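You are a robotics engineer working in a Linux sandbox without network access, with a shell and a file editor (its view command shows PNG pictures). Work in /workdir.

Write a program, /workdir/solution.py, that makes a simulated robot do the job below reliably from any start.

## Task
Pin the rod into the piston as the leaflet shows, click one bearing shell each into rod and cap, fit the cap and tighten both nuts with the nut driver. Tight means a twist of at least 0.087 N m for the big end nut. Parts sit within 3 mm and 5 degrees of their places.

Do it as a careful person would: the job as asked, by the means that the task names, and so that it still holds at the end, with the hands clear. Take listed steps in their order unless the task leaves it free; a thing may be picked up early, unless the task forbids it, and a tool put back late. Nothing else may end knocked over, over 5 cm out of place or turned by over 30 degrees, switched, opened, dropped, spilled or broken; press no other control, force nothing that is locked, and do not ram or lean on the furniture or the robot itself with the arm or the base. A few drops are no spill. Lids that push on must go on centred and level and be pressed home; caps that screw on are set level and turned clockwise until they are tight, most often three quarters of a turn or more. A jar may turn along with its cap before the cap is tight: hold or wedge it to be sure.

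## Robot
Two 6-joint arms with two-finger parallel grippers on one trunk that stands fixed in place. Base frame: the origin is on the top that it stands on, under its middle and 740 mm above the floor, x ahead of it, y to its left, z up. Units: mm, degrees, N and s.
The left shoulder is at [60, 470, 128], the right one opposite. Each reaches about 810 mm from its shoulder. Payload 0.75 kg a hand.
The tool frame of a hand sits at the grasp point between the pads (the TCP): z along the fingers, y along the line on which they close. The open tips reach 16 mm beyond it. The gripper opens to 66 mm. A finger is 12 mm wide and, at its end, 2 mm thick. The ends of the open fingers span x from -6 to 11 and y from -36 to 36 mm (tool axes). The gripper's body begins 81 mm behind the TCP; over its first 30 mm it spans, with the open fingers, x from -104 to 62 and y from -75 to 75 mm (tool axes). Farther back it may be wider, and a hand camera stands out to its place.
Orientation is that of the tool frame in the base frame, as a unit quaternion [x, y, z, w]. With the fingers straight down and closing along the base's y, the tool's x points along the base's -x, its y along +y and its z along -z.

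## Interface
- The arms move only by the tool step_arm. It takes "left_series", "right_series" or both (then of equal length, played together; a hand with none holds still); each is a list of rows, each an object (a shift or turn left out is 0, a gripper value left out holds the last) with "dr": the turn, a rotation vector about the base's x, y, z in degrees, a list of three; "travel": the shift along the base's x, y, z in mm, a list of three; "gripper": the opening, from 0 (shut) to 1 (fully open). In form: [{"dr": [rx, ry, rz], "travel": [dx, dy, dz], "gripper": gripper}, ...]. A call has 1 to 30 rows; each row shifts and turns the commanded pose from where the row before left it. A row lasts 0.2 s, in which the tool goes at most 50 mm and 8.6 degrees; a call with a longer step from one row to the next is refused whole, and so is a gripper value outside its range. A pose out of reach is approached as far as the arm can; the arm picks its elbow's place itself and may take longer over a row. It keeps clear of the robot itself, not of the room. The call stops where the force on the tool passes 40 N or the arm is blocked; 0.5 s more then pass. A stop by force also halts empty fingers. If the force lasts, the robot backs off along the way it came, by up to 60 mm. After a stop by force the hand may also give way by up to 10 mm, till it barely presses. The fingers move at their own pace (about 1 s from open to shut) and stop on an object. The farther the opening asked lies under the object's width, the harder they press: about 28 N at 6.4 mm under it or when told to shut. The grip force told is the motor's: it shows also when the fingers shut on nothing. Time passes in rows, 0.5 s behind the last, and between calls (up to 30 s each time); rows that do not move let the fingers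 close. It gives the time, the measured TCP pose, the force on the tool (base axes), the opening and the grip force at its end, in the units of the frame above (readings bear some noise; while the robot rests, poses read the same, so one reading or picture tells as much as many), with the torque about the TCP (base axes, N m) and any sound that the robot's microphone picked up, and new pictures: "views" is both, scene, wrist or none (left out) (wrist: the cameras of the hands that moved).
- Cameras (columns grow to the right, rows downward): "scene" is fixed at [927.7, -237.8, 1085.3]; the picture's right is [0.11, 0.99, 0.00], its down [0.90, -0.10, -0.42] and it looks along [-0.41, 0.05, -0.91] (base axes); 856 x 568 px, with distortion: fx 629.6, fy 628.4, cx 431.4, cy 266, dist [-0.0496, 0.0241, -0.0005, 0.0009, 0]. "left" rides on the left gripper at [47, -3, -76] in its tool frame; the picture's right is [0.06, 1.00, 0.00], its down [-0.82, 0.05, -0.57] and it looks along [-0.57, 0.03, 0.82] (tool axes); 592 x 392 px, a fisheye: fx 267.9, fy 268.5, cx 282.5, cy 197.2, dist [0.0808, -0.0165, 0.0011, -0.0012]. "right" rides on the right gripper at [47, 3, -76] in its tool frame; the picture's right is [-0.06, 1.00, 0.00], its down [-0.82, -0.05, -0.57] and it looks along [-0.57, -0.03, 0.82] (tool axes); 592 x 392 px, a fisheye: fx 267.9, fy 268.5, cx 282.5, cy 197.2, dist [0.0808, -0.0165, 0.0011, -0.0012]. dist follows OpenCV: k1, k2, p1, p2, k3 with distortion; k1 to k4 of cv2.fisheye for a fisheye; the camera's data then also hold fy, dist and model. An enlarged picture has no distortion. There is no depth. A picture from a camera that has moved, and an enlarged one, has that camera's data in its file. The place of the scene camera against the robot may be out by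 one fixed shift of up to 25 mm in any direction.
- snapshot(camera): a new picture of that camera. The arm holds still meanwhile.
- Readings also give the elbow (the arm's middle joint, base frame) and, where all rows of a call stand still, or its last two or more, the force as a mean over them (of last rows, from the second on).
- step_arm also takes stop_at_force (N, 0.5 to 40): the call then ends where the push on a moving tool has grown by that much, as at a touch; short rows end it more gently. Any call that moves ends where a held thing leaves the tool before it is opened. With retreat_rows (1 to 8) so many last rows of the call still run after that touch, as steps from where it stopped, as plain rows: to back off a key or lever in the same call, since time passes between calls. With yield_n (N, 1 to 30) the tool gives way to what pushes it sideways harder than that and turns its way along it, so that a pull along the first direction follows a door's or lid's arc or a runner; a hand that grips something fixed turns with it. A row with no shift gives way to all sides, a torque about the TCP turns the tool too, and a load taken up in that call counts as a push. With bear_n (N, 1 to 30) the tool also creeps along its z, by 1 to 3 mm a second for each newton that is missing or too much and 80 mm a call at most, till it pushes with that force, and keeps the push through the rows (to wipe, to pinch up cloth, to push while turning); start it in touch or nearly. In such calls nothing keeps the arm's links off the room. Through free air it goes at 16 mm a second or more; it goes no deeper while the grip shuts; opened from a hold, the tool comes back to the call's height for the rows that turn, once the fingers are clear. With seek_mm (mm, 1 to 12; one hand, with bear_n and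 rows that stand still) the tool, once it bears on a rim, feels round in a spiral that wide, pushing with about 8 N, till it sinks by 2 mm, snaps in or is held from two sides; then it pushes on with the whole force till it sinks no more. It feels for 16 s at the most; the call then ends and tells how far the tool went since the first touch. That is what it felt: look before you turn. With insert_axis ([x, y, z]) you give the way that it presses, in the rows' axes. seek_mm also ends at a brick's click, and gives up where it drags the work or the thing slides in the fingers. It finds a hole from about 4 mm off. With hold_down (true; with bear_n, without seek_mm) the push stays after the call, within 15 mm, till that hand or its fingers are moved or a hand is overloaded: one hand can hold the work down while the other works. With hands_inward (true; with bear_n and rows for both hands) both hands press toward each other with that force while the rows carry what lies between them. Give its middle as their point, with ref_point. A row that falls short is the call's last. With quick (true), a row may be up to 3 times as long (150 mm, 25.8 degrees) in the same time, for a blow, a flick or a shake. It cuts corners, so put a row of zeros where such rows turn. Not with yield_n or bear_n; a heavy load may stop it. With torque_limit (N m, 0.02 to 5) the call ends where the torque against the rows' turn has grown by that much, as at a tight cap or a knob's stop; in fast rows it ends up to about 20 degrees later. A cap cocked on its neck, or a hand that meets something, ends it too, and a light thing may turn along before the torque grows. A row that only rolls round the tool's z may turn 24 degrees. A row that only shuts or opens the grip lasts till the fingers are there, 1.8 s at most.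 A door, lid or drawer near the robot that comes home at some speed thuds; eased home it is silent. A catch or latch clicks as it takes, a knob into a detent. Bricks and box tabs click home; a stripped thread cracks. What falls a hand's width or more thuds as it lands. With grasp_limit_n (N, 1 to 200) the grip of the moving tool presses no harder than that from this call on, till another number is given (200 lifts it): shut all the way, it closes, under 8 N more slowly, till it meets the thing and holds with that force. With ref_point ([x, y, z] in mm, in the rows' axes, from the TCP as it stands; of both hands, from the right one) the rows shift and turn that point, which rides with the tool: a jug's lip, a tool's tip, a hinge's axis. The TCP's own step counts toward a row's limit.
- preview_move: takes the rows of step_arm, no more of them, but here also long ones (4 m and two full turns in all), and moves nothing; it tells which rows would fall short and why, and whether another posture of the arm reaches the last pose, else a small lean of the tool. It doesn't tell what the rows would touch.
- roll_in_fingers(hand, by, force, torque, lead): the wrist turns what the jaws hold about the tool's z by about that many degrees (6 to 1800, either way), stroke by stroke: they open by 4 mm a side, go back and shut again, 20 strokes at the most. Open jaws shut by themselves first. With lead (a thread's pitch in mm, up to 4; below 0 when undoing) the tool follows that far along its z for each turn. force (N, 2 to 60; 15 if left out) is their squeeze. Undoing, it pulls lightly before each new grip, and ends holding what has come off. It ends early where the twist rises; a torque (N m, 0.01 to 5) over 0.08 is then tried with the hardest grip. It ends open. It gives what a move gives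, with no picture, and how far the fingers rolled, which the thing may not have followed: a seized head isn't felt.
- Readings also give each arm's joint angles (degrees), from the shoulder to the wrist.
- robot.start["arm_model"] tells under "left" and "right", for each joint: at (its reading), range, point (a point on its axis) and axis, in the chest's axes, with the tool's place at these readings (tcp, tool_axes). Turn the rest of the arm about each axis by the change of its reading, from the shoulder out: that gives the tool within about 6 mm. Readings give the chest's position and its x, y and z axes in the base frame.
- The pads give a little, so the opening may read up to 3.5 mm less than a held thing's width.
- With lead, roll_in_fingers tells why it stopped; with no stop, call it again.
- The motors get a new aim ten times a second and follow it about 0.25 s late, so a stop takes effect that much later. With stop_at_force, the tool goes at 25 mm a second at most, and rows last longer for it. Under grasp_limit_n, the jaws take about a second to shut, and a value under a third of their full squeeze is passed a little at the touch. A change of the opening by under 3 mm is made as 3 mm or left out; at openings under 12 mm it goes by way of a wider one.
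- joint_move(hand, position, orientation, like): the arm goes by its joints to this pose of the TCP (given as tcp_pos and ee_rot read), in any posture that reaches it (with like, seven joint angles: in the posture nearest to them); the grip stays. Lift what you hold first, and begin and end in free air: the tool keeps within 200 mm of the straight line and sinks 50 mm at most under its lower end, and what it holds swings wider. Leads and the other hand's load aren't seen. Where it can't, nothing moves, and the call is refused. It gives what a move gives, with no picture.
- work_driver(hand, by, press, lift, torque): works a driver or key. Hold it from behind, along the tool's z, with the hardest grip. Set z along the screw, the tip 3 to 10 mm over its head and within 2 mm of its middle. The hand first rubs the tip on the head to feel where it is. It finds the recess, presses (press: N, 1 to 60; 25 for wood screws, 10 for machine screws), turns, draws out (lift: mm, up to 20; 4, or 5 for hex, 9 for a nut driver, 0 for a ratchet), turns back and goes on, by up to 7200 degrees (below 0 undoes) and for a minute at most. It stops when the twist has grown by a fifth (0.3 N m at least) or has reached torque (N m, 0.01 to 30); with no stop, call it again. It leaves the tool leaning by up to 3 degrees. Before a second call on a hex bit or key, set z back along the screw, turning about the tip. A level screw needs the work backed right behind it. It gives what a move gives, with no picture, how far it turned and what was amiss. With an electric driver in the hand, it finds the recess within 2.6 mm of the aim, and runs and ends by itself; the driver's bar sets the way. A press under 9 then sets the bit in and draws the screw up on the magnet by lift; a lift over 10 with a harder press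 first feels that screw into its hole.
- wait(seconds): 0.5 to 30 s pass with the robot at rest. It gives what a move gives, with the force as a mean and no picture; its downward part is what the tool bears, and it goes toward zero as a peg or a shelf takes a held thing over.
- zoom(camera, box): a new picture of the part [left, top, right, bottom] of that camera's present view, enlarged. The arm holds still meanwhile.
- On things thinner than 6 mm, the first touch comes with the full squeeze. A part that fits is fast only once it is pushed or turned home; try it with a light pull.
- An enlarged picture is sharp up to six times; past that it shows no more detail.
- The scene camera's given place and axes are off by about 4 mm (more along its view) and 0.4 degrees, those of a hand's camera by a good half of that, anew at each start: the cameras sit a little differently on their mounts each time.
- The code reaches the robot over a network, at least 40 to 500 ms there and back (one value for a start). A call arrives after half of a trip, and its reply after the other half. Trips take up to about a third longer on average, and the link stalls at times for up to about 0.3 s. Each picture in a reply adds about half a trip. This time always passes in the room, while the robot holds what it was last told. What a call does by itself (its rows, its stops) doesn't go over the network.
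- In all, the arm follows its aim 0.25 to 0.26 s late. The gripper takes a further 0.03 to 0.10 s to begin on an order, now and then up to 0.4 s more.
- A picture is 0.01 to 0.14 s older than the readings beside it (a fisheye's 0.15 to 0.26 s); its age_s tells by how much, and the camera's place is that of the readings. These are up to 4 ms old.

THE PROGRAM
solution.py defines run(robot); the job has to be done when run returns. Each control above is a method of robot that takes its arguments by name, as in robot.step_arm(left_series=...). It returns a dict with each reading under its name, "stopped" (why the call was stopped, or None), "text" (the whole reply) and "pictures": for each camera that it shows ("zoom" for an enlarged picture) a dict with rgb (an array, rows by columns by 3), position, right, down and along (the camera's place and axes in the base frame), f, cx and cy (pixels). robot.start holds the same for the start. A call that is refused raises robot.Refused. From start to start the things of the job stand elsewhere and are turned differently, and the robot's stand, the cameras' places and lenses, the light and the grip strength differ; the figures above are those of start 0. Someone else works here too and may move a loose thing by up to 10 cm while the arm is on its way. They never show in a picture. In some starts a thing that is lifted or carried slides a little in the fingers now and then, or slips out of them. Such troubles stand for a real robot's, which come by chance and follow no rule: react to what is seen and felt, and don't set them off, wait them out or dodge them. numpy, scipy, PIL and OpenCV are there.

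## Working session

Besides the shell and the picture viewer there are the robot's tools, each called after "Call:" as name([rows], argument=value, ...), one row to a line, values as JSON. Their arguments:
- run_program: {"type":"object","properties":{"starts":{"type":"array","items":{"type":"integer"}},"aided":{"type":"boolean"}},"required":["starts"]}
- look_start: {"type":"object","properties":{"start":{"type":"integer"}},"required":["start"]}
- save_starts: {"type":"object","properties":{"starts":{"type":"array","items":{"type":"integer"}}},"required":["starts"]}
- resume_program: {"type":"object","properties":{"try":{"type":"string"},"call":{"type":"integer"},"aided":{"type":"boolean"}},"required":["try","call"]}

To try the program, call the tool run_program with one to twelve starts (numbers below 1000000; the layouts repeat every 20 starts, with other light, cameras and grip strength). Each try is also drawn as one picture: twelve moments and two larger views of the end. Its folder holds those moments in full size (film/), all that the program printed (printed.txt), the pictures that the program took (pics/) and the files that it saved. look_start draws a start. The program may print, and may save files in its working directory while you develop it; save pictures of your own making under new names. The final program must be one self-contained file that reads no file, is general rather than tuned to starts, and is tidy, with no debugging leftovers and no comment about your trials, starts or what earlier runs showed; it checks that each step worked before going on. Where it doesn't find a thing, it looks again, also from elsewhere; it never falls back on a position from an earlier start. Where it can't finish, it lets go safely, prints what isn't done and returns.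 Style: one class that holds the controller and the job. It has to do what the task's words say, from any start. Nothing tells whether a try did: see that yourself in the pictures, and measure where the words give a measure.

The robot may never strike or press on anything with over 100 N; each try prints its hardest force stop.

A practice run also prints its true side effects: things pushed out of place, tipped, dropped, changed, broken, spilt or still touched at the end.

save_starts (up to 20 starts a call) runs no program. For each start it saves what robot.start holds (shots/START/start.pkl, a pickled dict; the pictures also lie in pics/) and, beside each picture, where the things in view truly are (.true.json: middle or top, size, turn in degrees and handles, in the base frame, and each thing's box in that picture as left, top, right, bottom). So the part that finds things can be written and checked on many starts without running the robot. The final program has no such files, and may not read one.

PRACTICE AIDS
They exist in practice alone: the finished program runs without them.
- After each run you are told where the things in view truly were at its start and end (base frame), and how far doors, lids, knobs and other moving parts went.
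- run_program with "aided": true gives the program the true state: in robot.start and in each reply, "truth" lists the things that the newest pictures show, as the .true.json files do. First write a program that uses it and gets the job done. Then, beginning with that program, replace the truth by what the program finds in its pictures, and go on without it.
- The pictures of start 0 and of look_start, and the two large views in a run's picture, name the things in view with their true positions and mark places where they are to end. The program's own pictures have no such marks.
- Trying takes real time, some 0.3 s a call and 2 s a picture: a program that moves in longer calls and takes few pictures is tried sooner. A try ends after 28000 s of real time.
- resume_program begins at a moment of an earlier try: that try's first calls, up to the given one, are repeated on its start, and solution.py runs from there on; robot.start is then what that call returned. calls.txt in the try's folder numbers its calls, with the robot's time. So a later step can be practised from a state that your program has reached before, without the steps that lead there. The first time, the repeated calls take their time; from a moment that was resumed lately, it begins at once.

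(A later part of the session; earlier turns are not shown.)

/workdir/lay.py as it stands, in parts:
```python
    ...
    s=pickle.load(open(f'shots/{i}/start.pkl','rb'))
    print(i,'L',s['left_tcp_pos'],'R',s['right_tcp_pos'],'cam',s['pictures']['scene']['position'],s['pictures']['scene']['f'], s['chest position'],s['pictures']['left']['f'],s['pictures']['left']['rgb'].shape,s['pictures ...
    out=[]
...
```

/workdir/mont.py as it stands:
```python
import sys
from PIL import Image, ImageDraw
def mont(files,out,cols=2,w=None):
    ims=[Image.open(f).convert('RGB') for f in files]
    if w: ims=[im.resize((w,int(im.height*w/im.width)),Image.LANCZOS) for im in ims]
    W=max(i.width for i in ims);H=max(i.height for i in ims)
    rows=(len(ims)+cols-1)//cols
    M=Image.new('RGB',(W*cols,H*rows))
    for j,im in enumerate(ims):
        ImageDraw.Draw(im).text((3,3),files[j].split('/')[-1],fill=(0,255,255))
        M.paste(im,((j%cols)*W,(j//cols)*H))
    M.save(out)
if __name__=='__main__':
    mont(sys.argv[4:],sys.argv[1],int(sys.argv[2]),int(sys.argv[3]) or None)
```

Call:
run_program(starts=[8,14,18,6,11,13,17], aided=true)

```text
start 8: the program ran to its end; ended at 5 s after 15 calls; force stops 0; side effects: none; picture: runs/003_start8/film.png
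truly, at the start (base frame, mm): forged piston rod middle [485.0, -130.0, 100.0], turned 90.0 degrees; wrist pin middle [615.0, -120.0, 35.0], turned 90.0 degrees; big end cap middle [485.0, 190.0, 34.0], turned 90.0 degrees; bearing shell middle [615.0, -240.0, 35.0], turned 90.0 degrees; bearing shell middle [515.0, -240.0, 35.0], turned 90.0 degrees; big end nut middle [493.0, 260.0, 20.0], turned -132.0 degrees; big end nut middle [458.0, 118.0, 20.0], turned -163.0 degrees; mailer leaflet middle [233.0, -860.0, 173.0], turned 90.0 degrees; piston leaflet middle [198.0, 94.0, 133.0], turned 94.0 degrees; piston parts board middle [535.0, 30.0, 81.0], turned 90.0 degrees; slipper piston middle [555.0, 30.0, 41.0], turned 90.0 degrees; cylinder head leaflet middle [27.0, -860.0, 173.0], turned 90.0 degrees; stubby nut driver middle [575.0, 310.0, 64.0], turned 90.0 degrees
truly, at the end (base frame, mm): forged piston rod middle [485.0, -130.0, 100.0], turned 90.0 degrees; wrist pin middle [615.0, -120.0, 35.0], turned 90.0 degrees; big end cap middle [485.0, 190.0, 34.0], turned 90.0 degrees; bearing shell middle [615.0, -240.0, 35.0], turned 90.0 degrees; bearing shell middle [515.0, -240.0, 35.0], turned 90.0 degrees; big end nut middle [493.0, 260.0, 20.0], turned -132.0 degrees; big end nut middle [458.0, 118.0, 20.0], turned -163.0 degrees; mailer leaflet middle [233.0, -860.0, 173.0], turned 90.0 degrees; piston leaflet middle [198.0, 94.0, 133.0], turned 94.0 degrees; piston parts board middle [535.0, 30.0, 81.0], turned 90.0 degrees; slipper piston middle [555.0, 30.0, 41.0], turned 90.0 degrees; cylinder head leaflet middle [27.0, -860.0, 173.0], turned 90.0 degrees; stubby nut driver middle [575.0, 310.0, 64.0], turned 90.0 degrees
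/workdir/runs/003_start8 2
time 18.570813179016113
left 190 left hand would fall short: row 1 (row 1: the arm is stretched; short by 145.0 mm and 0.0 degrees; no clear posture reaches the last pose from here)
left 275 left hand would fall short: row 1 (row 1: the arm is stretched; short by 166.0 mm and 0.0 degrees; no clear posture reaches the last pose from here)
right 190 right hand would fall short: row 1 (row 1: the arm is stretched; short by 194.0 mm and 0.0 degrees; no clear posture reaches the last pose from here)
right 275 right hand would fall short: row 1 (row 1: joint 5 at its end (1 is at the shoulder); short by 241.0 mm and 0.0 degrees; no clear posture reaches the last pose from here)

start 14: the program ran to its end; ended at 3 s after 15 calls; force stops 0; side effects: none; picture: runs/003_start14/film.png
truly, at the start (base frame, mm): forged piston rod middle [485.0, -130.0, 100.0], turned 90.0 degrees; wrist pin middle [615.0, -120.0, 35.0], turned 90.0 degrees; big end cap middle [485.0, 190.0, 34.0], turned 90.0 degrees; bearing shell middle [615.0, -240.0, 35.0], turned 90.0 degrees; bearing shell middle [515.0, -240.0, 35.0], turned 90.0 degrees; big end nut middle [470.0, 260.0, 20.0], turned -13.0 degrees; big end nut middle [558.0, 222.0, 20.0], turned 73.0 degrees; piston leaflet middle [229.0, 101.0, 133.0], turned 98.0 degrees; mailer leaflet middle [234.0, -860.0, 173.0], turned 90.0 degrees; stubby nut driver middle [575.0, 310.0, 64.0], turned 90.0 degrees; piston parts board middle [535.0, 30.0, 81.0], turned 90.0 degrees; slipper piston middle [555.0, 30.0, 41.0], turned 90.0 degrees; cylinder head leaflet middle [28.0, -860.0, 173.0], turned 90.0 degrees
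truly, at the end (base frame, mm): forged piston rod middle [485.0, -130.0, 100.0], turned 90.0 degrees; wrist pin middle [615.0, -120.0, 35.0], turned 90.0 degrees; big end cap middle [485.0, 190.0, 34.0], turned 90.0 degrees; bearing shell middle [615.0, -240.0, 35.0], turned 90.0 degrees; bearing shell middle [515.0, -240.0, 35.0], turned 90.0 degrees; big end nut middle [470.0, 260.0, 20.0], turned -13.0 degrees; big end nut middle [558.0, 222.0, 20.0], turned 73.0 degrees; piston leaflet middle [229.0, 101.0, 133.0], turned 98.0 degrees; mailer leaflet middle [234.0, -860.0, 173.0], turned 90.0 degrees; stubby nut driver middle [575.0, 310.0, 64.0], turned 90.0 degrees; piston parts board middle [535.0, 30.0, 81.0], turned 90.0 degrees; slipper piston middle [555.0, 30.0, 41.0], turned 90.0 degrees; cylinder head leaflet middle [28.0, -860.0, 173.0], turned 90.0 degrees
/workdir/runs/003_start14 2
time 16.812869548797607
left 190 left hand would fall short: row 1 (row 1: the arm is stretched; short by 136.0 mm and 0.0 degrees; no clear posture reaches the last pose from here)
left 275 left hand would fall short: row 1 (row 1: the arm is stretched; short by 160.0 mm and 0.0 degrees; no clear posture reaches the last pose from here)
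right 190 right hand would fall short: row 1 (row 1: the arm is stretched; short by 197.0 mm and 0.0 degrees; no clear posture reaches the last pose from here)
right 275 right hand would fall short: row 1 (row 1: the arm is stretched; short by 244.0 mm and 0.0 degrees; no clear posture reaches the last pose from here)

start 18: the program ran to its end; ended at 2 s after 15 calls; force stops 0; side effects: none; picture: runs/003_start18/film.png
truly, at the start (base frame, mm): forged piston rod middle [485.0, -130.0, 100.0], turned 90.0 degrees; wrist pin middle [615.0, -120.0, 35.0], turned 90.0 degrees; big end cap middle [485.0, 190.0, 34.0], turned 90.0 degrees; bearing shell middle [615.0, -240.0, 35.0], turned 90.0 degrees; bearing shell middle [515.0, -240.0, 35.0], turned 90.0 degrees; big end nut middle [557.0, 206.0, 20.0], turned -40.0 degrees; big end nut middle [507.0, 275.0, 20.0], turned 130.0 degrees; mailer leaflet middle [233.0, -860.0, 173.0], turned 90.0 degrees; piston leaflet middle [212.0, 50.0, 133.0], turned 100.0 degrees; stubby nut driver middle [575.0, 310.0, 64.0], turned 90.0 degrees; cylinder head leaflet middle [27.0, -860.0, 173.0], turned 90.0 degrees; piston parts board middle [535.0, 30.0, 81.0], turned 90.0 degrees; slipper piston middle [555.0, 30.0, 41.0], turned 90.0 degrees
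truly, at the end (base frame, mm): forged piston rod middle [485.0, -130.0, 100.0], turned 90.0 degrees; wrist pin middle [615.0, -120.0, 35.0], turned 90.0 degrees; big end cap middle [485.0, 190.0, 34.0], turned 90.0 degrees; bearing shell middle [615.0, -240.0, 35.0], turned 90.0 degrees; bearing shell middle [515.0, -240.0, 35.0], turned 90.0 degrees; big end nut middle [557.0, 206.0, 20.0], turned -40.0 degrees; big end nut middle [507.0, 275.0, 20.0], turned 130.0 degrees; mailer leaflet middle [233.0, -860.0, 173.0], turned 90.0 degrees; piston leaflet middle [212.0, 50.0, 133.0], turned 100.0 degrees; stubby nut driver middle [575.0, 310.0, 64.0], turned 90.0 degrees; cylinder head leaflet middle [27.0, -860.0, 173.0], turned 90.0 degrees; piston parts board middle [535.0, 30.0, 81.0], turned 90.0 degrees; slipper piston middle [555.0, 30.0, 41.0], turned 90.0 degrees
/workdir/runs/003_start18 2
time 17.329527854919434
left 190 left hand would fall short: row 1 (row 1: the arm is stretched; short by 145.0 mm and 0.0 degrees; no clear posture reaches the last pose from here)
left 275 left hand would fall short: row 1 (row 1: joint 5 at its end (1 is at the shoulder); short by 168.0 mm and 0.0 degrees; no clear posture reaches the last pose from here)
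right 190 right hand would fall short: row 1 (row 1: the arm is stretched; short by 205.0 mm and 0.0 degrees; no clear posture reaches the last pose from here)
right 275 right hand would fall short: row 1 (row 1: joint 5 at its end (1 is at the shoulder); short by 254.0 mm and 0.0 degrees; no clear posture reaches the last pose from here)

start 6: the program ran to its end; ended at 7 s after 15 calls; force stops 0; side effects: none; picture: runs/003_start6/film.png
truly, at the start (base frame, mm): forged piston rod middle [485.0, -130.0, 100.0], turned 90.0 degrees; wrist pin middle [615.0, -120.0, 35.0], turned 90.0 degrees; big end cap middle [485.0, 190.0, 34.0], turned 90.0 degrees; bearing shell middle [615.0, -240.0, 35.0], turned 90.0 degrees; bearing shell middle [515.0, -240.0, 35.0], turned 90.0 degrees; big end nut middle [523.0, 273.0, 20.0], turned 137.0 degrees; big end nut middle [420.0, -43.0, 20.0], turned 40.0 degrees; piston leaflet middle [231.0, -62.0, 133.0], turned 95.0 degrees; piston parts board middle [535.0, 30.0, 81.0], turned 90.0 degrees; slipper piston middle [555.0, 30.0, 41.0], turned 90.0 degrees; stubby nut driver middle [575.0, 310.0, 64.0], turned 90.0 degrees
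truly, at the end (base frame, mm): forged piston rod middle [485.0, -130.0, 100.0], turned 90.0 degrees; wrist pin middle [615.0, -120.0, 35.0], turned 90.0 degrees; big end cap middle [485.0, 190.0, 34.0], turned 90.0 degrees; bearing shell middle [615.0, -240.0, 35.0], turned 90.0 degrees; bearing shell middle [515.0, -240.0, 35.0], turned 90.0 degrees; big end nut middle [523.0, 273.0, 20.0], turned 137.0 degrees; big end nut middle [420.0, -43.0, 20.0], turned 40.0 degrees; piston leaflet middle [231.0, -62.0, 133.0], turned 95.0 degrees; piston parts board middle [535.0, 30.0, 81.0], turned 90.0 degrees; slipper piston middle [555.0, 30.0, 41.0], turned 90.0 degrees; stubby nut driver middle [575.0, 310.0, 64.0], turned 90.0 degrees
/workdir/runs/003_start6 2
time 17.9696102142334
left 190 left hand would fall short: row 1 (row 1: the arm is stretched; short by 160.0 mm and 0.0 degrees; no clear posture reaches the last pose from here)
left 275 left hand would fall short: row 1 (row 1: the arm is stretched; short by 176.0 mm and 0.0 degrees; no clear posture reaches the last pose from here)
right 190 right hand would fall short: row 1 (row 1: the arm is stretched; short by 207.0 mm and 0.0 degrees; no clear posture reaches the last pose from here)
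right 275 right hand would fall short: row 1 (row 1: joint 5 at its end (1 is at the shoulder); short by 221.0 mm and 0.0 degrees; no clear posture reaches the last pose from here)

start 11: the program ran to its end; ended at 1 s after 15 calls; force stops 0; side effects: none; picture: runs/003_start11/film.png
truly, at the start (base frame, mm): forged piston rod middle [435.0, -230.0, 100.0], turned 90.0 degrees; wrist pin middle [565.0, -220.0, 35.0], turned 90.0 degrees; big end cap middle [435.0, 90.0, 34.0], turned 90.0 degrees; bearing shell middle [565.0, -340.0, 35.0], turned 90.0 degrees; bearing shell middle [465.0, -340.0, 35.0], turned 90.0 degrees; big end nut middle [531.0, 128.0, 20.0], turned 174.0 degrees; big end nut middle [644.0, 152.0, 5.0], turned 46.0 degrees; piston leaflet middle [164.0, -115.0, 133.0], turned 90.0 degrees; stubby nut driver middle [525.0, 210.0, 64.0], turned 90.0 degrees; piston parts board middle [485.0, -70.0, 81.0], turned 90.0 degrees; slipper piston middle [505.0, -70.0, 41.0], turned 90.0 degrees
truly, at the end (base frame, mm): forged piston rod middle [435.0, -230.0, 100.0], turned 90.0 degrees; wrist pin middle [565.0, -220.0, 35.0], turned 90.0 degrees; big end cap middle [435.0, 90.0, 34.0], turned 90.0 degrees; bearing shell middle [565.0, -340.0, 35.0], turned 90.0 degrees; bearing shell middle [465.0, -340.0, 35.0], turned 90.0 degrees; big end nut middle [531.0, 128.0, 20.0], turned 174.0 degrees; big end nut middle [644.0, 152.0, 5.0], turned 46.0 degrees; piston leaflet middle [164.0, -115.0, 133.0], turned 90.0 degrees; stubby nut driver middle [525.0, 210.0, 64.0], turned 90.0 degrees; piston parts board middle [485.0, -70.0, 81.0], turned 90.0 degrees; slipper piston middle [505.0, -70.0, 41.0],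 turned 90.0 degrees
/workdir/runs/003_start11 2
time 13.602068424224854
left 190 left hand would fall short: row 1 (row 1: the arm is stretched; short by 187.0 mm and 0.0 degrees; no clear posture reaches the last pose from here)
left 275 left hand would fall short: row 1 (row 1: the arm is stretched; short by 192.0 mm and 0.0 degrees; no clear posture reaches the last pose from here)
right 190 right hand would fall short: row 1 (row 1: the arm is stretched; short by 62.0 mm and 0.0 degrees; no clear posture reaches the last pose from here; it does with the tool turned by [21.0, -21.0, 0.0] degrees about the base axes)
right 275 right hand would fall short: row 1 (row 1: the arm is stretched; short by 96.0 mm and 0.0 degrees; no clear posture reaches the last pose from here)

start 13: the program ran to its end; ended at 3 s after 15 calls; force stops 0; side effects: none; picture: runs/003_start13/film.png
truly, at the start (base frame, mm): forged piston rod middle [485.0, -130.0, 100.0], turned 90.0 degrees; wrist pin middle [615.0, -120.0, 35.0], turned 90.0 degrees; big end cap middle [485.0, 190.0, 34.0], turned 90.0 degrees; bearing shell middle [615.0, -240.0, 35.0], turned 90.0 degrees; bearing shell middle [515.0, -240.0, 35.0], turned 90.0 degrees; big end nut middle [393.0, 117.0, 20.0], turned -2.0 degrees; big end nut middle [454.0, 106.0, 20.0], turned -135.0 degrees; piston leaflet middle [217.0, 35.0, 133.0], turned 89.0 degrees; piston parts board middle [535.0, 30.0, 81.0], turned 90.0 degrees; slipper piston middle [555.0, 30.0, 41.0], turned 90.0 degrees; stubby nut driver middle [575.0, 310.0, 64.0], turned 90.0 degrees
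truly, at the end (base frame, mm): forged piston rod middle [485.0, -130.0, 100.0], turned 90.0 degrees; wrist pin middle [615.0, -120.0, 35.0], turned 90.0 degrees; big end cap middle [485.0, 190.0, 34.0], turned 90.0 degrees; bearing shell middle [615.0, -240.0, 35.0], turned 90.0 degrees; bearing shell middle [515.0, -240.0, 35.0], turned 90.0 degrees; big end nut middle [393.0, 117.0, 20.0], turned -2.0 degrees; big end nut middle [454.0, 106.0, 20.0], turned -135.0 degrees; piston leaflet middle [217.0, 35.0, 133.0], turned 89.0 degrees; piston parts board middle [535.0, 30.0, 81.0], turned 90.0 degrees; slipper piston middle [555.0, 30.0, 41.0], turned 90.0 degrees; stubby nut driver middle [575.0, 310.0, 64.0], turned 90.0 degrees
/workdir/runs/003_start13 2
time 15.073907613754272
left 190 left hand would fall short: row 1 (row 1: the arm is stretched; short by 143.0 mm and 0.0 degrees; no clear posture reaches the last pose from here)
left 275 left hand would fall short: row 1 (row 1: the arm is stretched; short by 165.0 mm and 0.0 degrees; no clear posture reaches the last pose from here)
right 190 right hand would fall short: row 1 (row 1: the arm is stretched; short by 177.0 mm and 0.0 degrees; no clear posture reaches the last pose from here)
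right 275 right hand would fall short: row 1 (row 1: joint 5 at its end (1 is at the shoulder); short by 198.0 mm and 0.0 degrees; no clear posture reaches the last pose from here)

start 17: the program ran to its end; ended at 6 s after 15 calls; force stops 0; side effects: none; picture: runs/003_start17/film.png
truly, at the start (base frame, mm): forged piston rod middle [485.0, -130.0, 100.0], turned 90.0 degrees; wrist pin middle [615.0, -120.0, 35.0], turned 90.0 degrees; big end cap middle [485.0, 190.0, 34.0], turned 90.0 degrees; bearing shell middle [615.0, -240.0, 35.0], turned 90.0 degrees; bearing shell middle [515.0, -240.0, 35.0], turned 90.0 degrees; big end nut middle [424.0, -21.0, 20.0], turned 90.0 degrees; big end nut middle [504.0, 275.0, 20.0], turned 11.0 degrees; mailer leaflet middle [234.0, -860.0, 173.0], turned 90.0 degrees; piston leaflet middle [227.0, 94.0, 133.0], turned 100.0 degrees; piston parts board middle [535.0, 30.0, 81.0], turned 90.0 degrees; slipper piston middle [555.0, 30.0, 41.0], turned 90.0 degrees; stubby nut driver middle [575.0, 310.0, 64.0], turned 90.0 degrees
truly, at the end (base frame, mm): forged piston rod middle [485.0, -130.0, 100.0], turned 90.0 degrees; wrist pin middle [615.0, -120.0, 35.0], turned 90.0 degrees; big end cap middle [485.0, 190.0, 34.0], turned 90.0 degrees; bearing shell middle [615.0, -240.0, 35.0], turned 90.0 degrees; bearing shell middle [515.0, -240.0, 35.0], turned 90.0 degrees; big end nut middle [424.0, -21.0, 20.0], turned 90.0 degrees; big end nut middle [504.0, 275.0, 20.0], turned 11.0 degrees; mailer leaflet middle [234.0, -860.0, 173.0], turned 90.0 degrees; piston leaflet middle [227.0, 94.0, 133.0], turned 100.0 degrees; piston parts board middle [535.0, 30.0, 81.0], turned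 90.0 degrees; slipper piston middle [555.0, 30.0, 41.0], turned 90.0 degrees; stubby nut driver middle [575.0, 310.0, 64.0], turned 90.0 degrees
/workdir/runs/003_start17 2
time 16.65663719177246
left 190 left hand would fall short: row 1 (row 1: the arm is stretched; short by 155.0 mm and 0.0 degrees; no clear posture reaches the last pose from here)
left 275 left hand would fall short: row 1 (row 1: joint 5 at its end (1 is at the shoulder); short by 175.0 mm and 0.0 degrees; no clear posture reaches the last pose from here)
right 190 right hand would fall short: row 1 (row 1: the arm is stretched; short by 197.0 mm and 0.0 degrees; no clear posture reaches the last pose from here)
right 275 right hand would fall short: row 1 (row 1: the arm is stretched; short by 243.0 mm and 0.0 degrees; no clear posture reaches the last pose from here)
```

```bash
cd /workdir; ls runs; cat runs/*start8/printed.txt
```

```text
002_start2
003_start11
003_start13
003_start14
003_start17
003_start18
003_start6
003_start8
/workdir/runs/003_start8 2
time 18.570813179016113
left 190 left hand would fall short: row 1 (row 1: the arm is stretched; short by 145.0 mm and 0.0 degrees; no clear posture reaches the last pose from here)
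left 275 left hand would fall short: row 1 (row 1: the arm is stretched; short by 166.0 mm and 0.0 degrees; no clear posture reaches the last pose from here)
right 190 right hand would fall short: row 1 (row 1: the arm is stretched; short by 194.0 mm and 0.0 degrees; no clear posture reaches the last pose from here)
right 275 right hand would fall short: row 1 (row 1: joint 5 at its end (1 is at the shoulder); short by 241.0 mm and 0.0 degrees; no clear posture reaches the last pose from here)
```

```bash
cd /workdir; r=runs/003_start; python3 mont.py pics/m.png 2 0 ${r}8/pics/001_zoom.png ${r}8/pics/002_zoom.png ${r}17/pics/001_zoom.png ${r}17/pics/002_zoom.png ${r}11/pics/003_zoom.png ${r}11/pics/004_zoom.png;  python3 mont.py pics/m2.png 2 0 ${r}14/pics/005_zoom.png ${r}14/pics/006_zoom.png ${r}8/pics/007_zoom.png ${r}8/pics/008_zoom.png ${r}11/pics/008_zoom.png ${r}6/pics/001_zoom.png
```

```text
(no output)
```

View /workdir/pics/m.png

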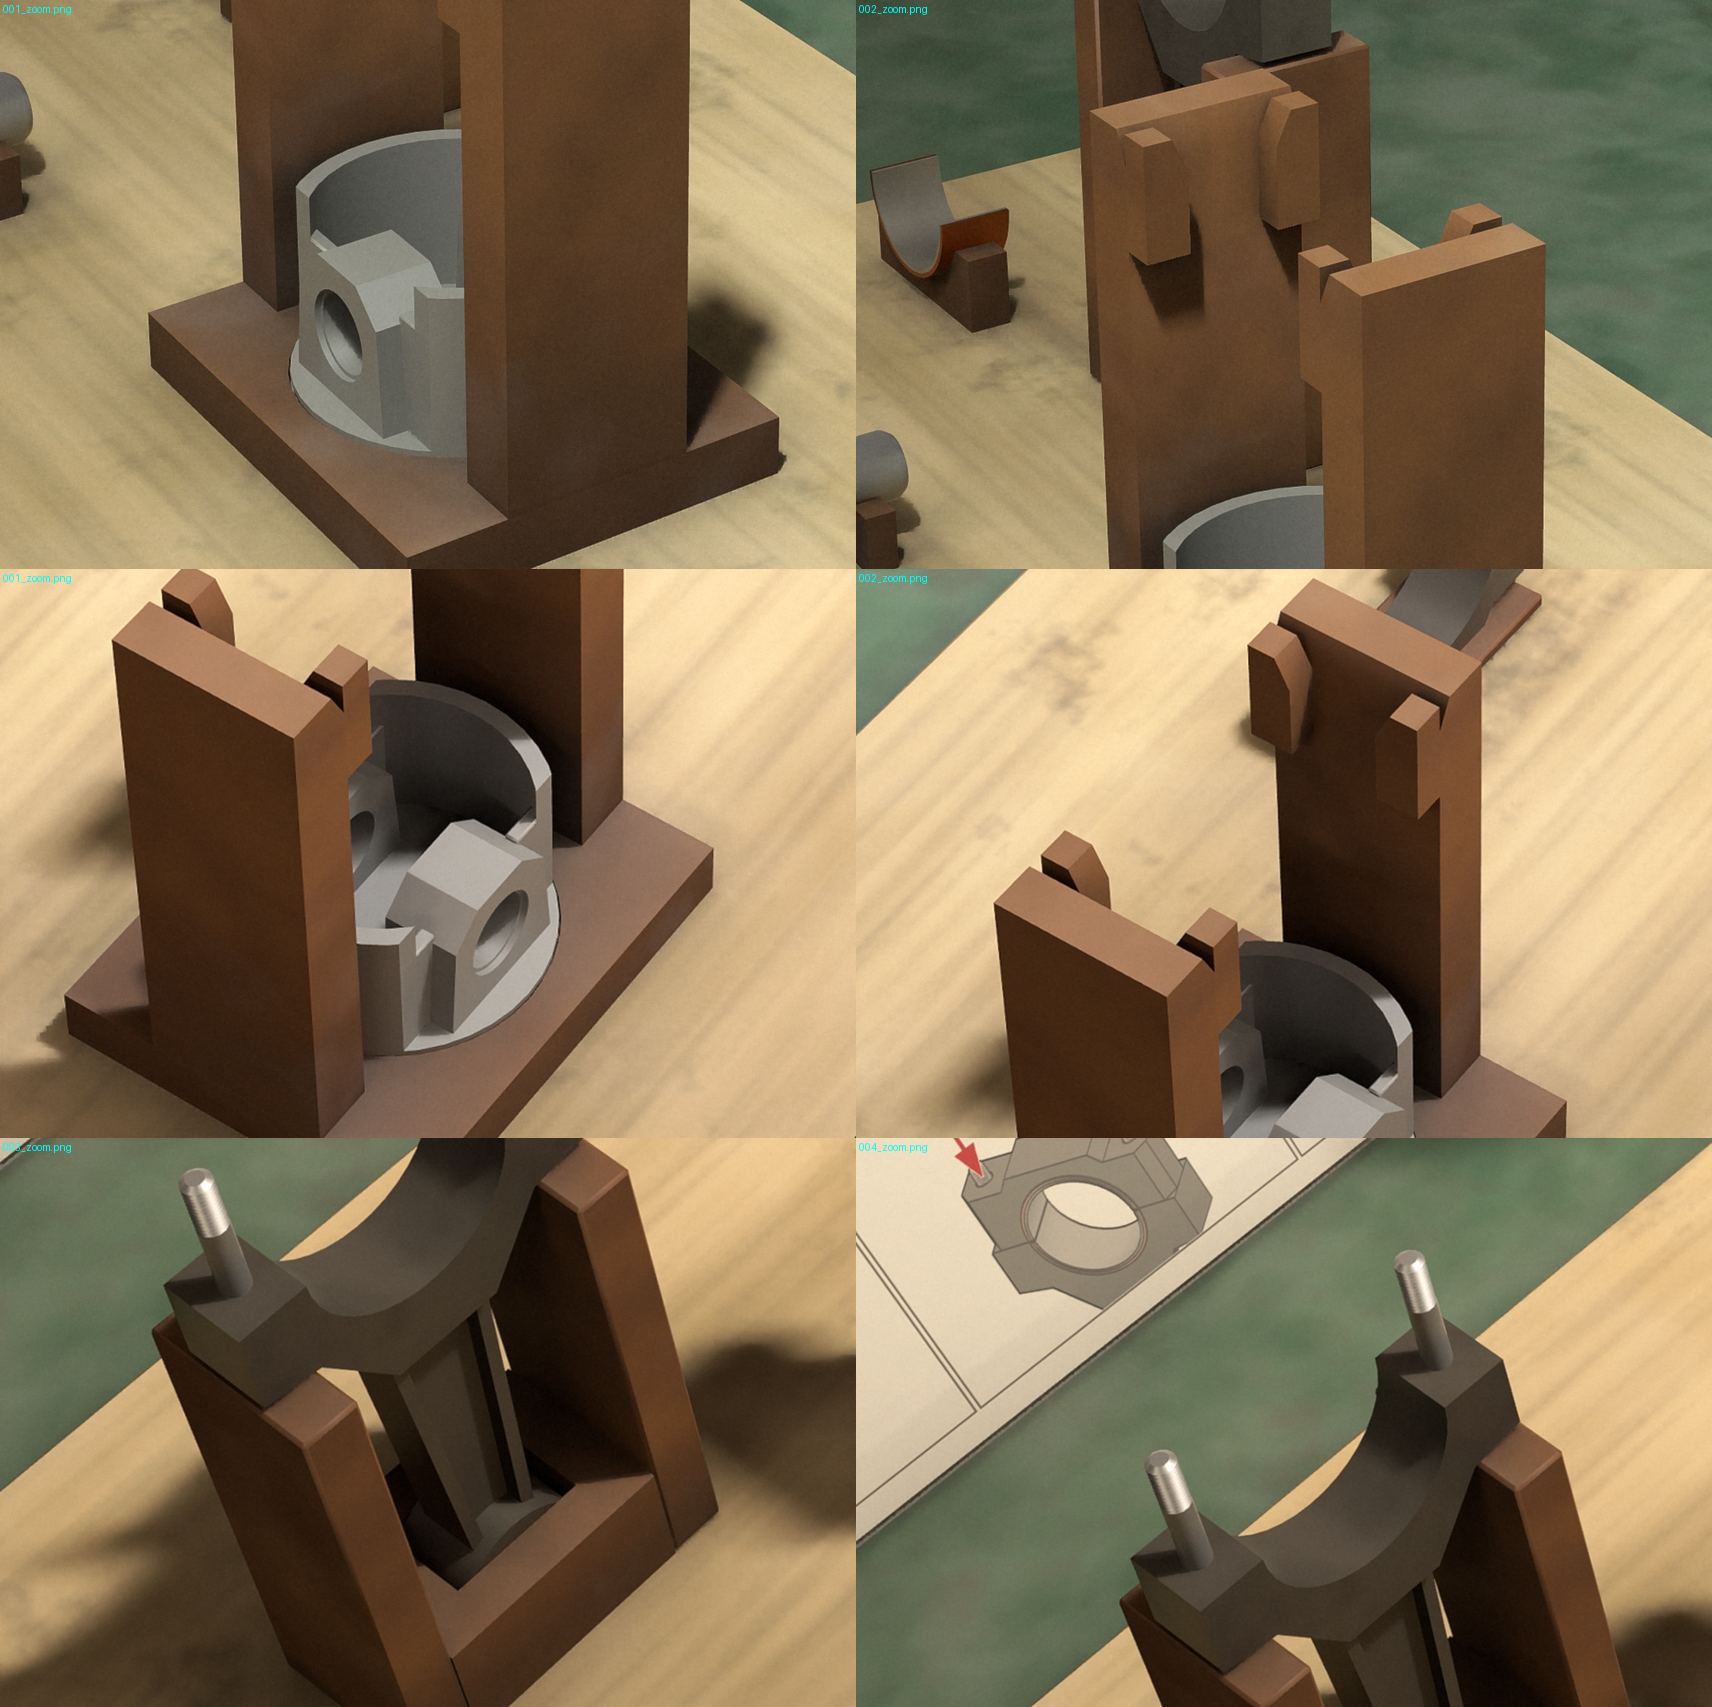

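View /workdir/pics/m2.png

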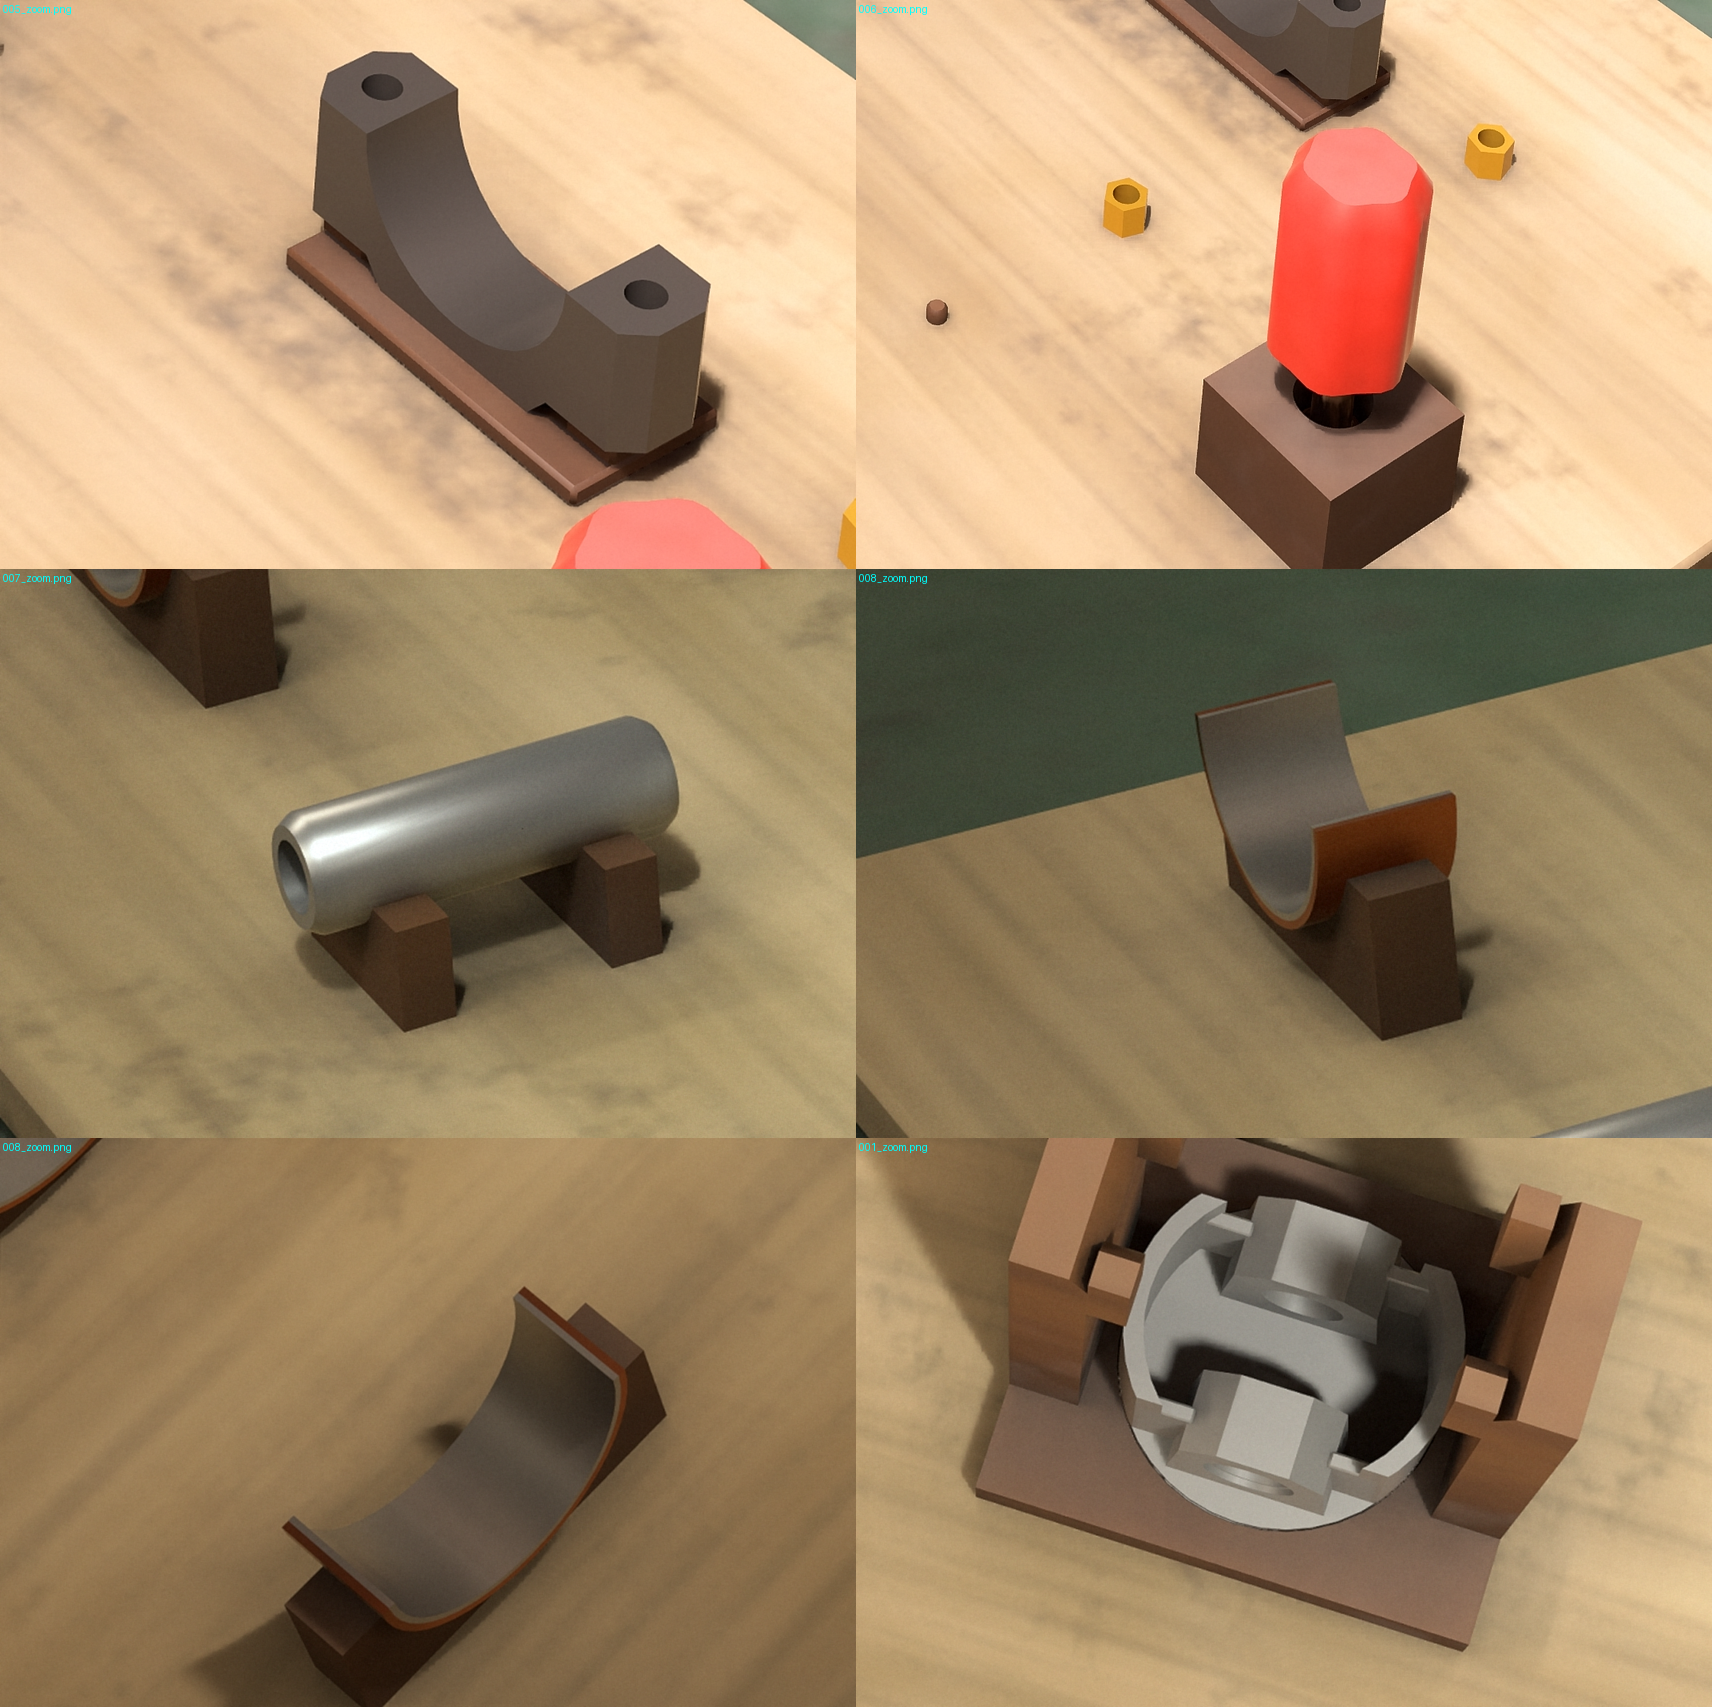

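```bash
cd /workdir
cat > dev/rec.py <<'E'
import pickle, time
class Rec:
    """dev only: records calls and replies"""
    def __init__(s, robot):
        s.r=robot; s.start=robot.start; s.Refused=robot.Refused; s.f=open('calls.pkl','wb'); s.n=0
        s.put('start',{},robot.start,0)
    def put(s,name,kw,r,dt):
        q=dict(r); q['pictures']={c:{k:v for k,v in p.items() if k!='rgb'} for c,p in r.get('pictures',{}).items()}
        pickle.dump((s.n,name,kw,q,dt),s.f); s.f.flush(); s.n+=1
    def __getattr__(s,name):
        def f(**kw):
            t=time.time()
            r=getattr(s.r,name)(**kw); s.put(name,kw,r,time.time()-t); return r
        return f
def load(d):
    out=[]
    with open(d+'/calls.pkl','rb') as f:
        while True:
            try: out.append(pickle.load(f))
            except EOFError: return out
E
cat > solution.py <<'E'
import sys; sys.path.insert(0,'/workdir/dev')
import numpy as np, time
from scipy.spatial.transform import Rotation as Rot
from rec import Rec
def ori(tilt,az,flip=False):
    R=Rot.from_euler('z',az,degrees=True)*Rot.from_euler('y',180-tilt,degrees=True)
    return R*Rot.from_euler('z',180,degrees=True) if flip else R
def run(robot):
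    robot=Rec(robot); L=open('log.txt','w')
    h='left'
    cmd=[np.array(robot.start[h+'_tcp_pos']),Rot.from_quat(robot.start[h+'_ee_rot'])]
    def rep(tag,r):
        p=np.array(r[h+'_tcp_pos']); R=Rot.from_quat(r[h+'_ee_rot'])
        print(tag,'t',r['t'],'p',p,'err',np.round(p-cmd[0],1),np.round((R*cmd[1].inv()).as_rotvec(degrees=True),1),'F',r[h+'_ft_force'],r[h+'_moment'],r['stopped'],file=L)
    def go(p,R=None,pad=0,**kw):
        R=cmd[1] if R is None else R
        d=np.array(p,float)-cmd[0]; w=(R*cmd[1].inv()).as_rotvec(degrees=True)
        n=int(max(np.linalg.norm(d)/25,np.linalg.norm(w)/6))+1
        r=robot.step_arm(**{h+'_series':[{'travel':list(d/n),'dr':list(w/n)}]*n+[{}]*pad},**kw)
        cmd[0]=np.array(p,float); cmd[1]=R
        rep('go %s'%np.round(d,1),r); return r
    go([420,190,260],ori(20,-30))
    r=go([480,190,120],ori(20,-30),views='wrist'); print(r['text'],file=L)
    rep('wait',robot.wait(seconds=1)); rep('wait',robot.wait(seconds=3))
    robot.snapshot(camera='left')
    for box in ([100,50,480,300],[200,100,380,220],[0,0,592,392]):
        r=robot.zoom(camera='left',box=box); print(r['text'],{k:(v if k!='rgb' else v.shape) for k,v in r['pictures']['zoom'].items()},file=L)
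    for ax in range(3):
        for s in [1,1,1,1,1,1,-1,-1,-1,-1,-1,-1,-1,-1,5,-3]:
            d=np.zeros(3); d[ax]=s; go(cmd[0]+d)
    r=robot.step_arm(left_series=[{'gripper':0.3}]); rep('grip',r); robot.zoom(camera='left',box=[100,50,480,300])
    r=robot.step_arm(left_series=[{'gripper':0.0}]); rep('grip',r); robot.snapshot(camera='left');robot.zoom(camera='left',box=[200,100,380,220])
    r=robot.step_arm(left_series=[{'gripper':1.0}]); rep('grip',r)
    go([480,190,230],ori(45,-45))
    go([470,100,170],ori(60,-45)); robot.snapshot(camera='left')
    p=robot.start['pictures']['scene']
    robot.snapshot(camera='scene')
    robot.zoom(camera='scene',box=[330,100,700,350])
E
```

```text
(no output)
```

Call:
run_program(starts=[0])

```text
start 0: the program ran to its end; ended at 79 s after 67 calls; force stops 0; side effects: none; picture: runs/004_start0/film.png
truly, at the start (base frame, mm): forged piston rod middle [485.0, -130.0, 100.0], turned 90.0 degrees; wrist pin middle [615.0, -120.0, 35.0], turned 90.0 degrees; big end cap middle [485.0, 190.0, 34.0], turned 90.0 degrees; bearing shell middle [615.0, -240.0, 35.0], turned 90.0 degrees; bearing shell middle [515.0, -240.0, 35.0], turned 90.0 degrees; big end nut middle [395.0, 108.0, 20.0], turned 117.0 degrees; big end nut middle [457.0, 264.0, 20.0], turned -54.0 degrees; mailer leaflet middle [233.0, -860.0, 173.0], turned 90.0 degrees; piston leaflet middle [243.0, -34.0, 133.0], turned 90.0 degrees; stubby nut driver middle [575.0, 310.0, 64.0], turned 90.0 degrees; piston parts board middle [535.0, 30.0, 81.0], turned 90.0 degrees; slipper piston middle [555.0, 30.0, 41.0], turned 90.0 degrees; cylinder head leaflet middle [27.0, -860.0, 173.0], turned 90.0 degrees
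truly, at the end (base frame, mm): forged piston rod middle [485.0, -130.0, 100.0], turned 90.0 degrees; wrist pin middle [615.0, -120.0, 35.0], turned 90.0 degrees; big end cap middle [485.0, 190.0, 34.0], turned 90.0 degrees; bearing shell middle [615.0, -240.0, 35.0], turned 90.0 degrees; bearing shell middle [515.0, -240.0, 35.0], turned 90.0 degrees; big end nut middle [395.0, 108.0, 20.0], turned 117.0 degrees; big end nut middle [457.0, 264.0, 20.0], turned -54.0 degrees; slipper piston middle [555.0, 30.0, 41.0], turned 90.0 degrees; piston parts board middle [535.0, 30.0, 81.0], turned 90.0 degrees; mailer leaflet middle [233.0, -860.0, 173.0], turned 90.0 degrees; stubby nut driver middle [575.0, 310.0, 64.0], turned 90.0 degrees; piston leaflet middle [243.0, -34.0, 133.0], turned 90.0 degrees; cylinder head leaflet middle [27.0, -860.0, 173.0], turned 90.0 degrees
```

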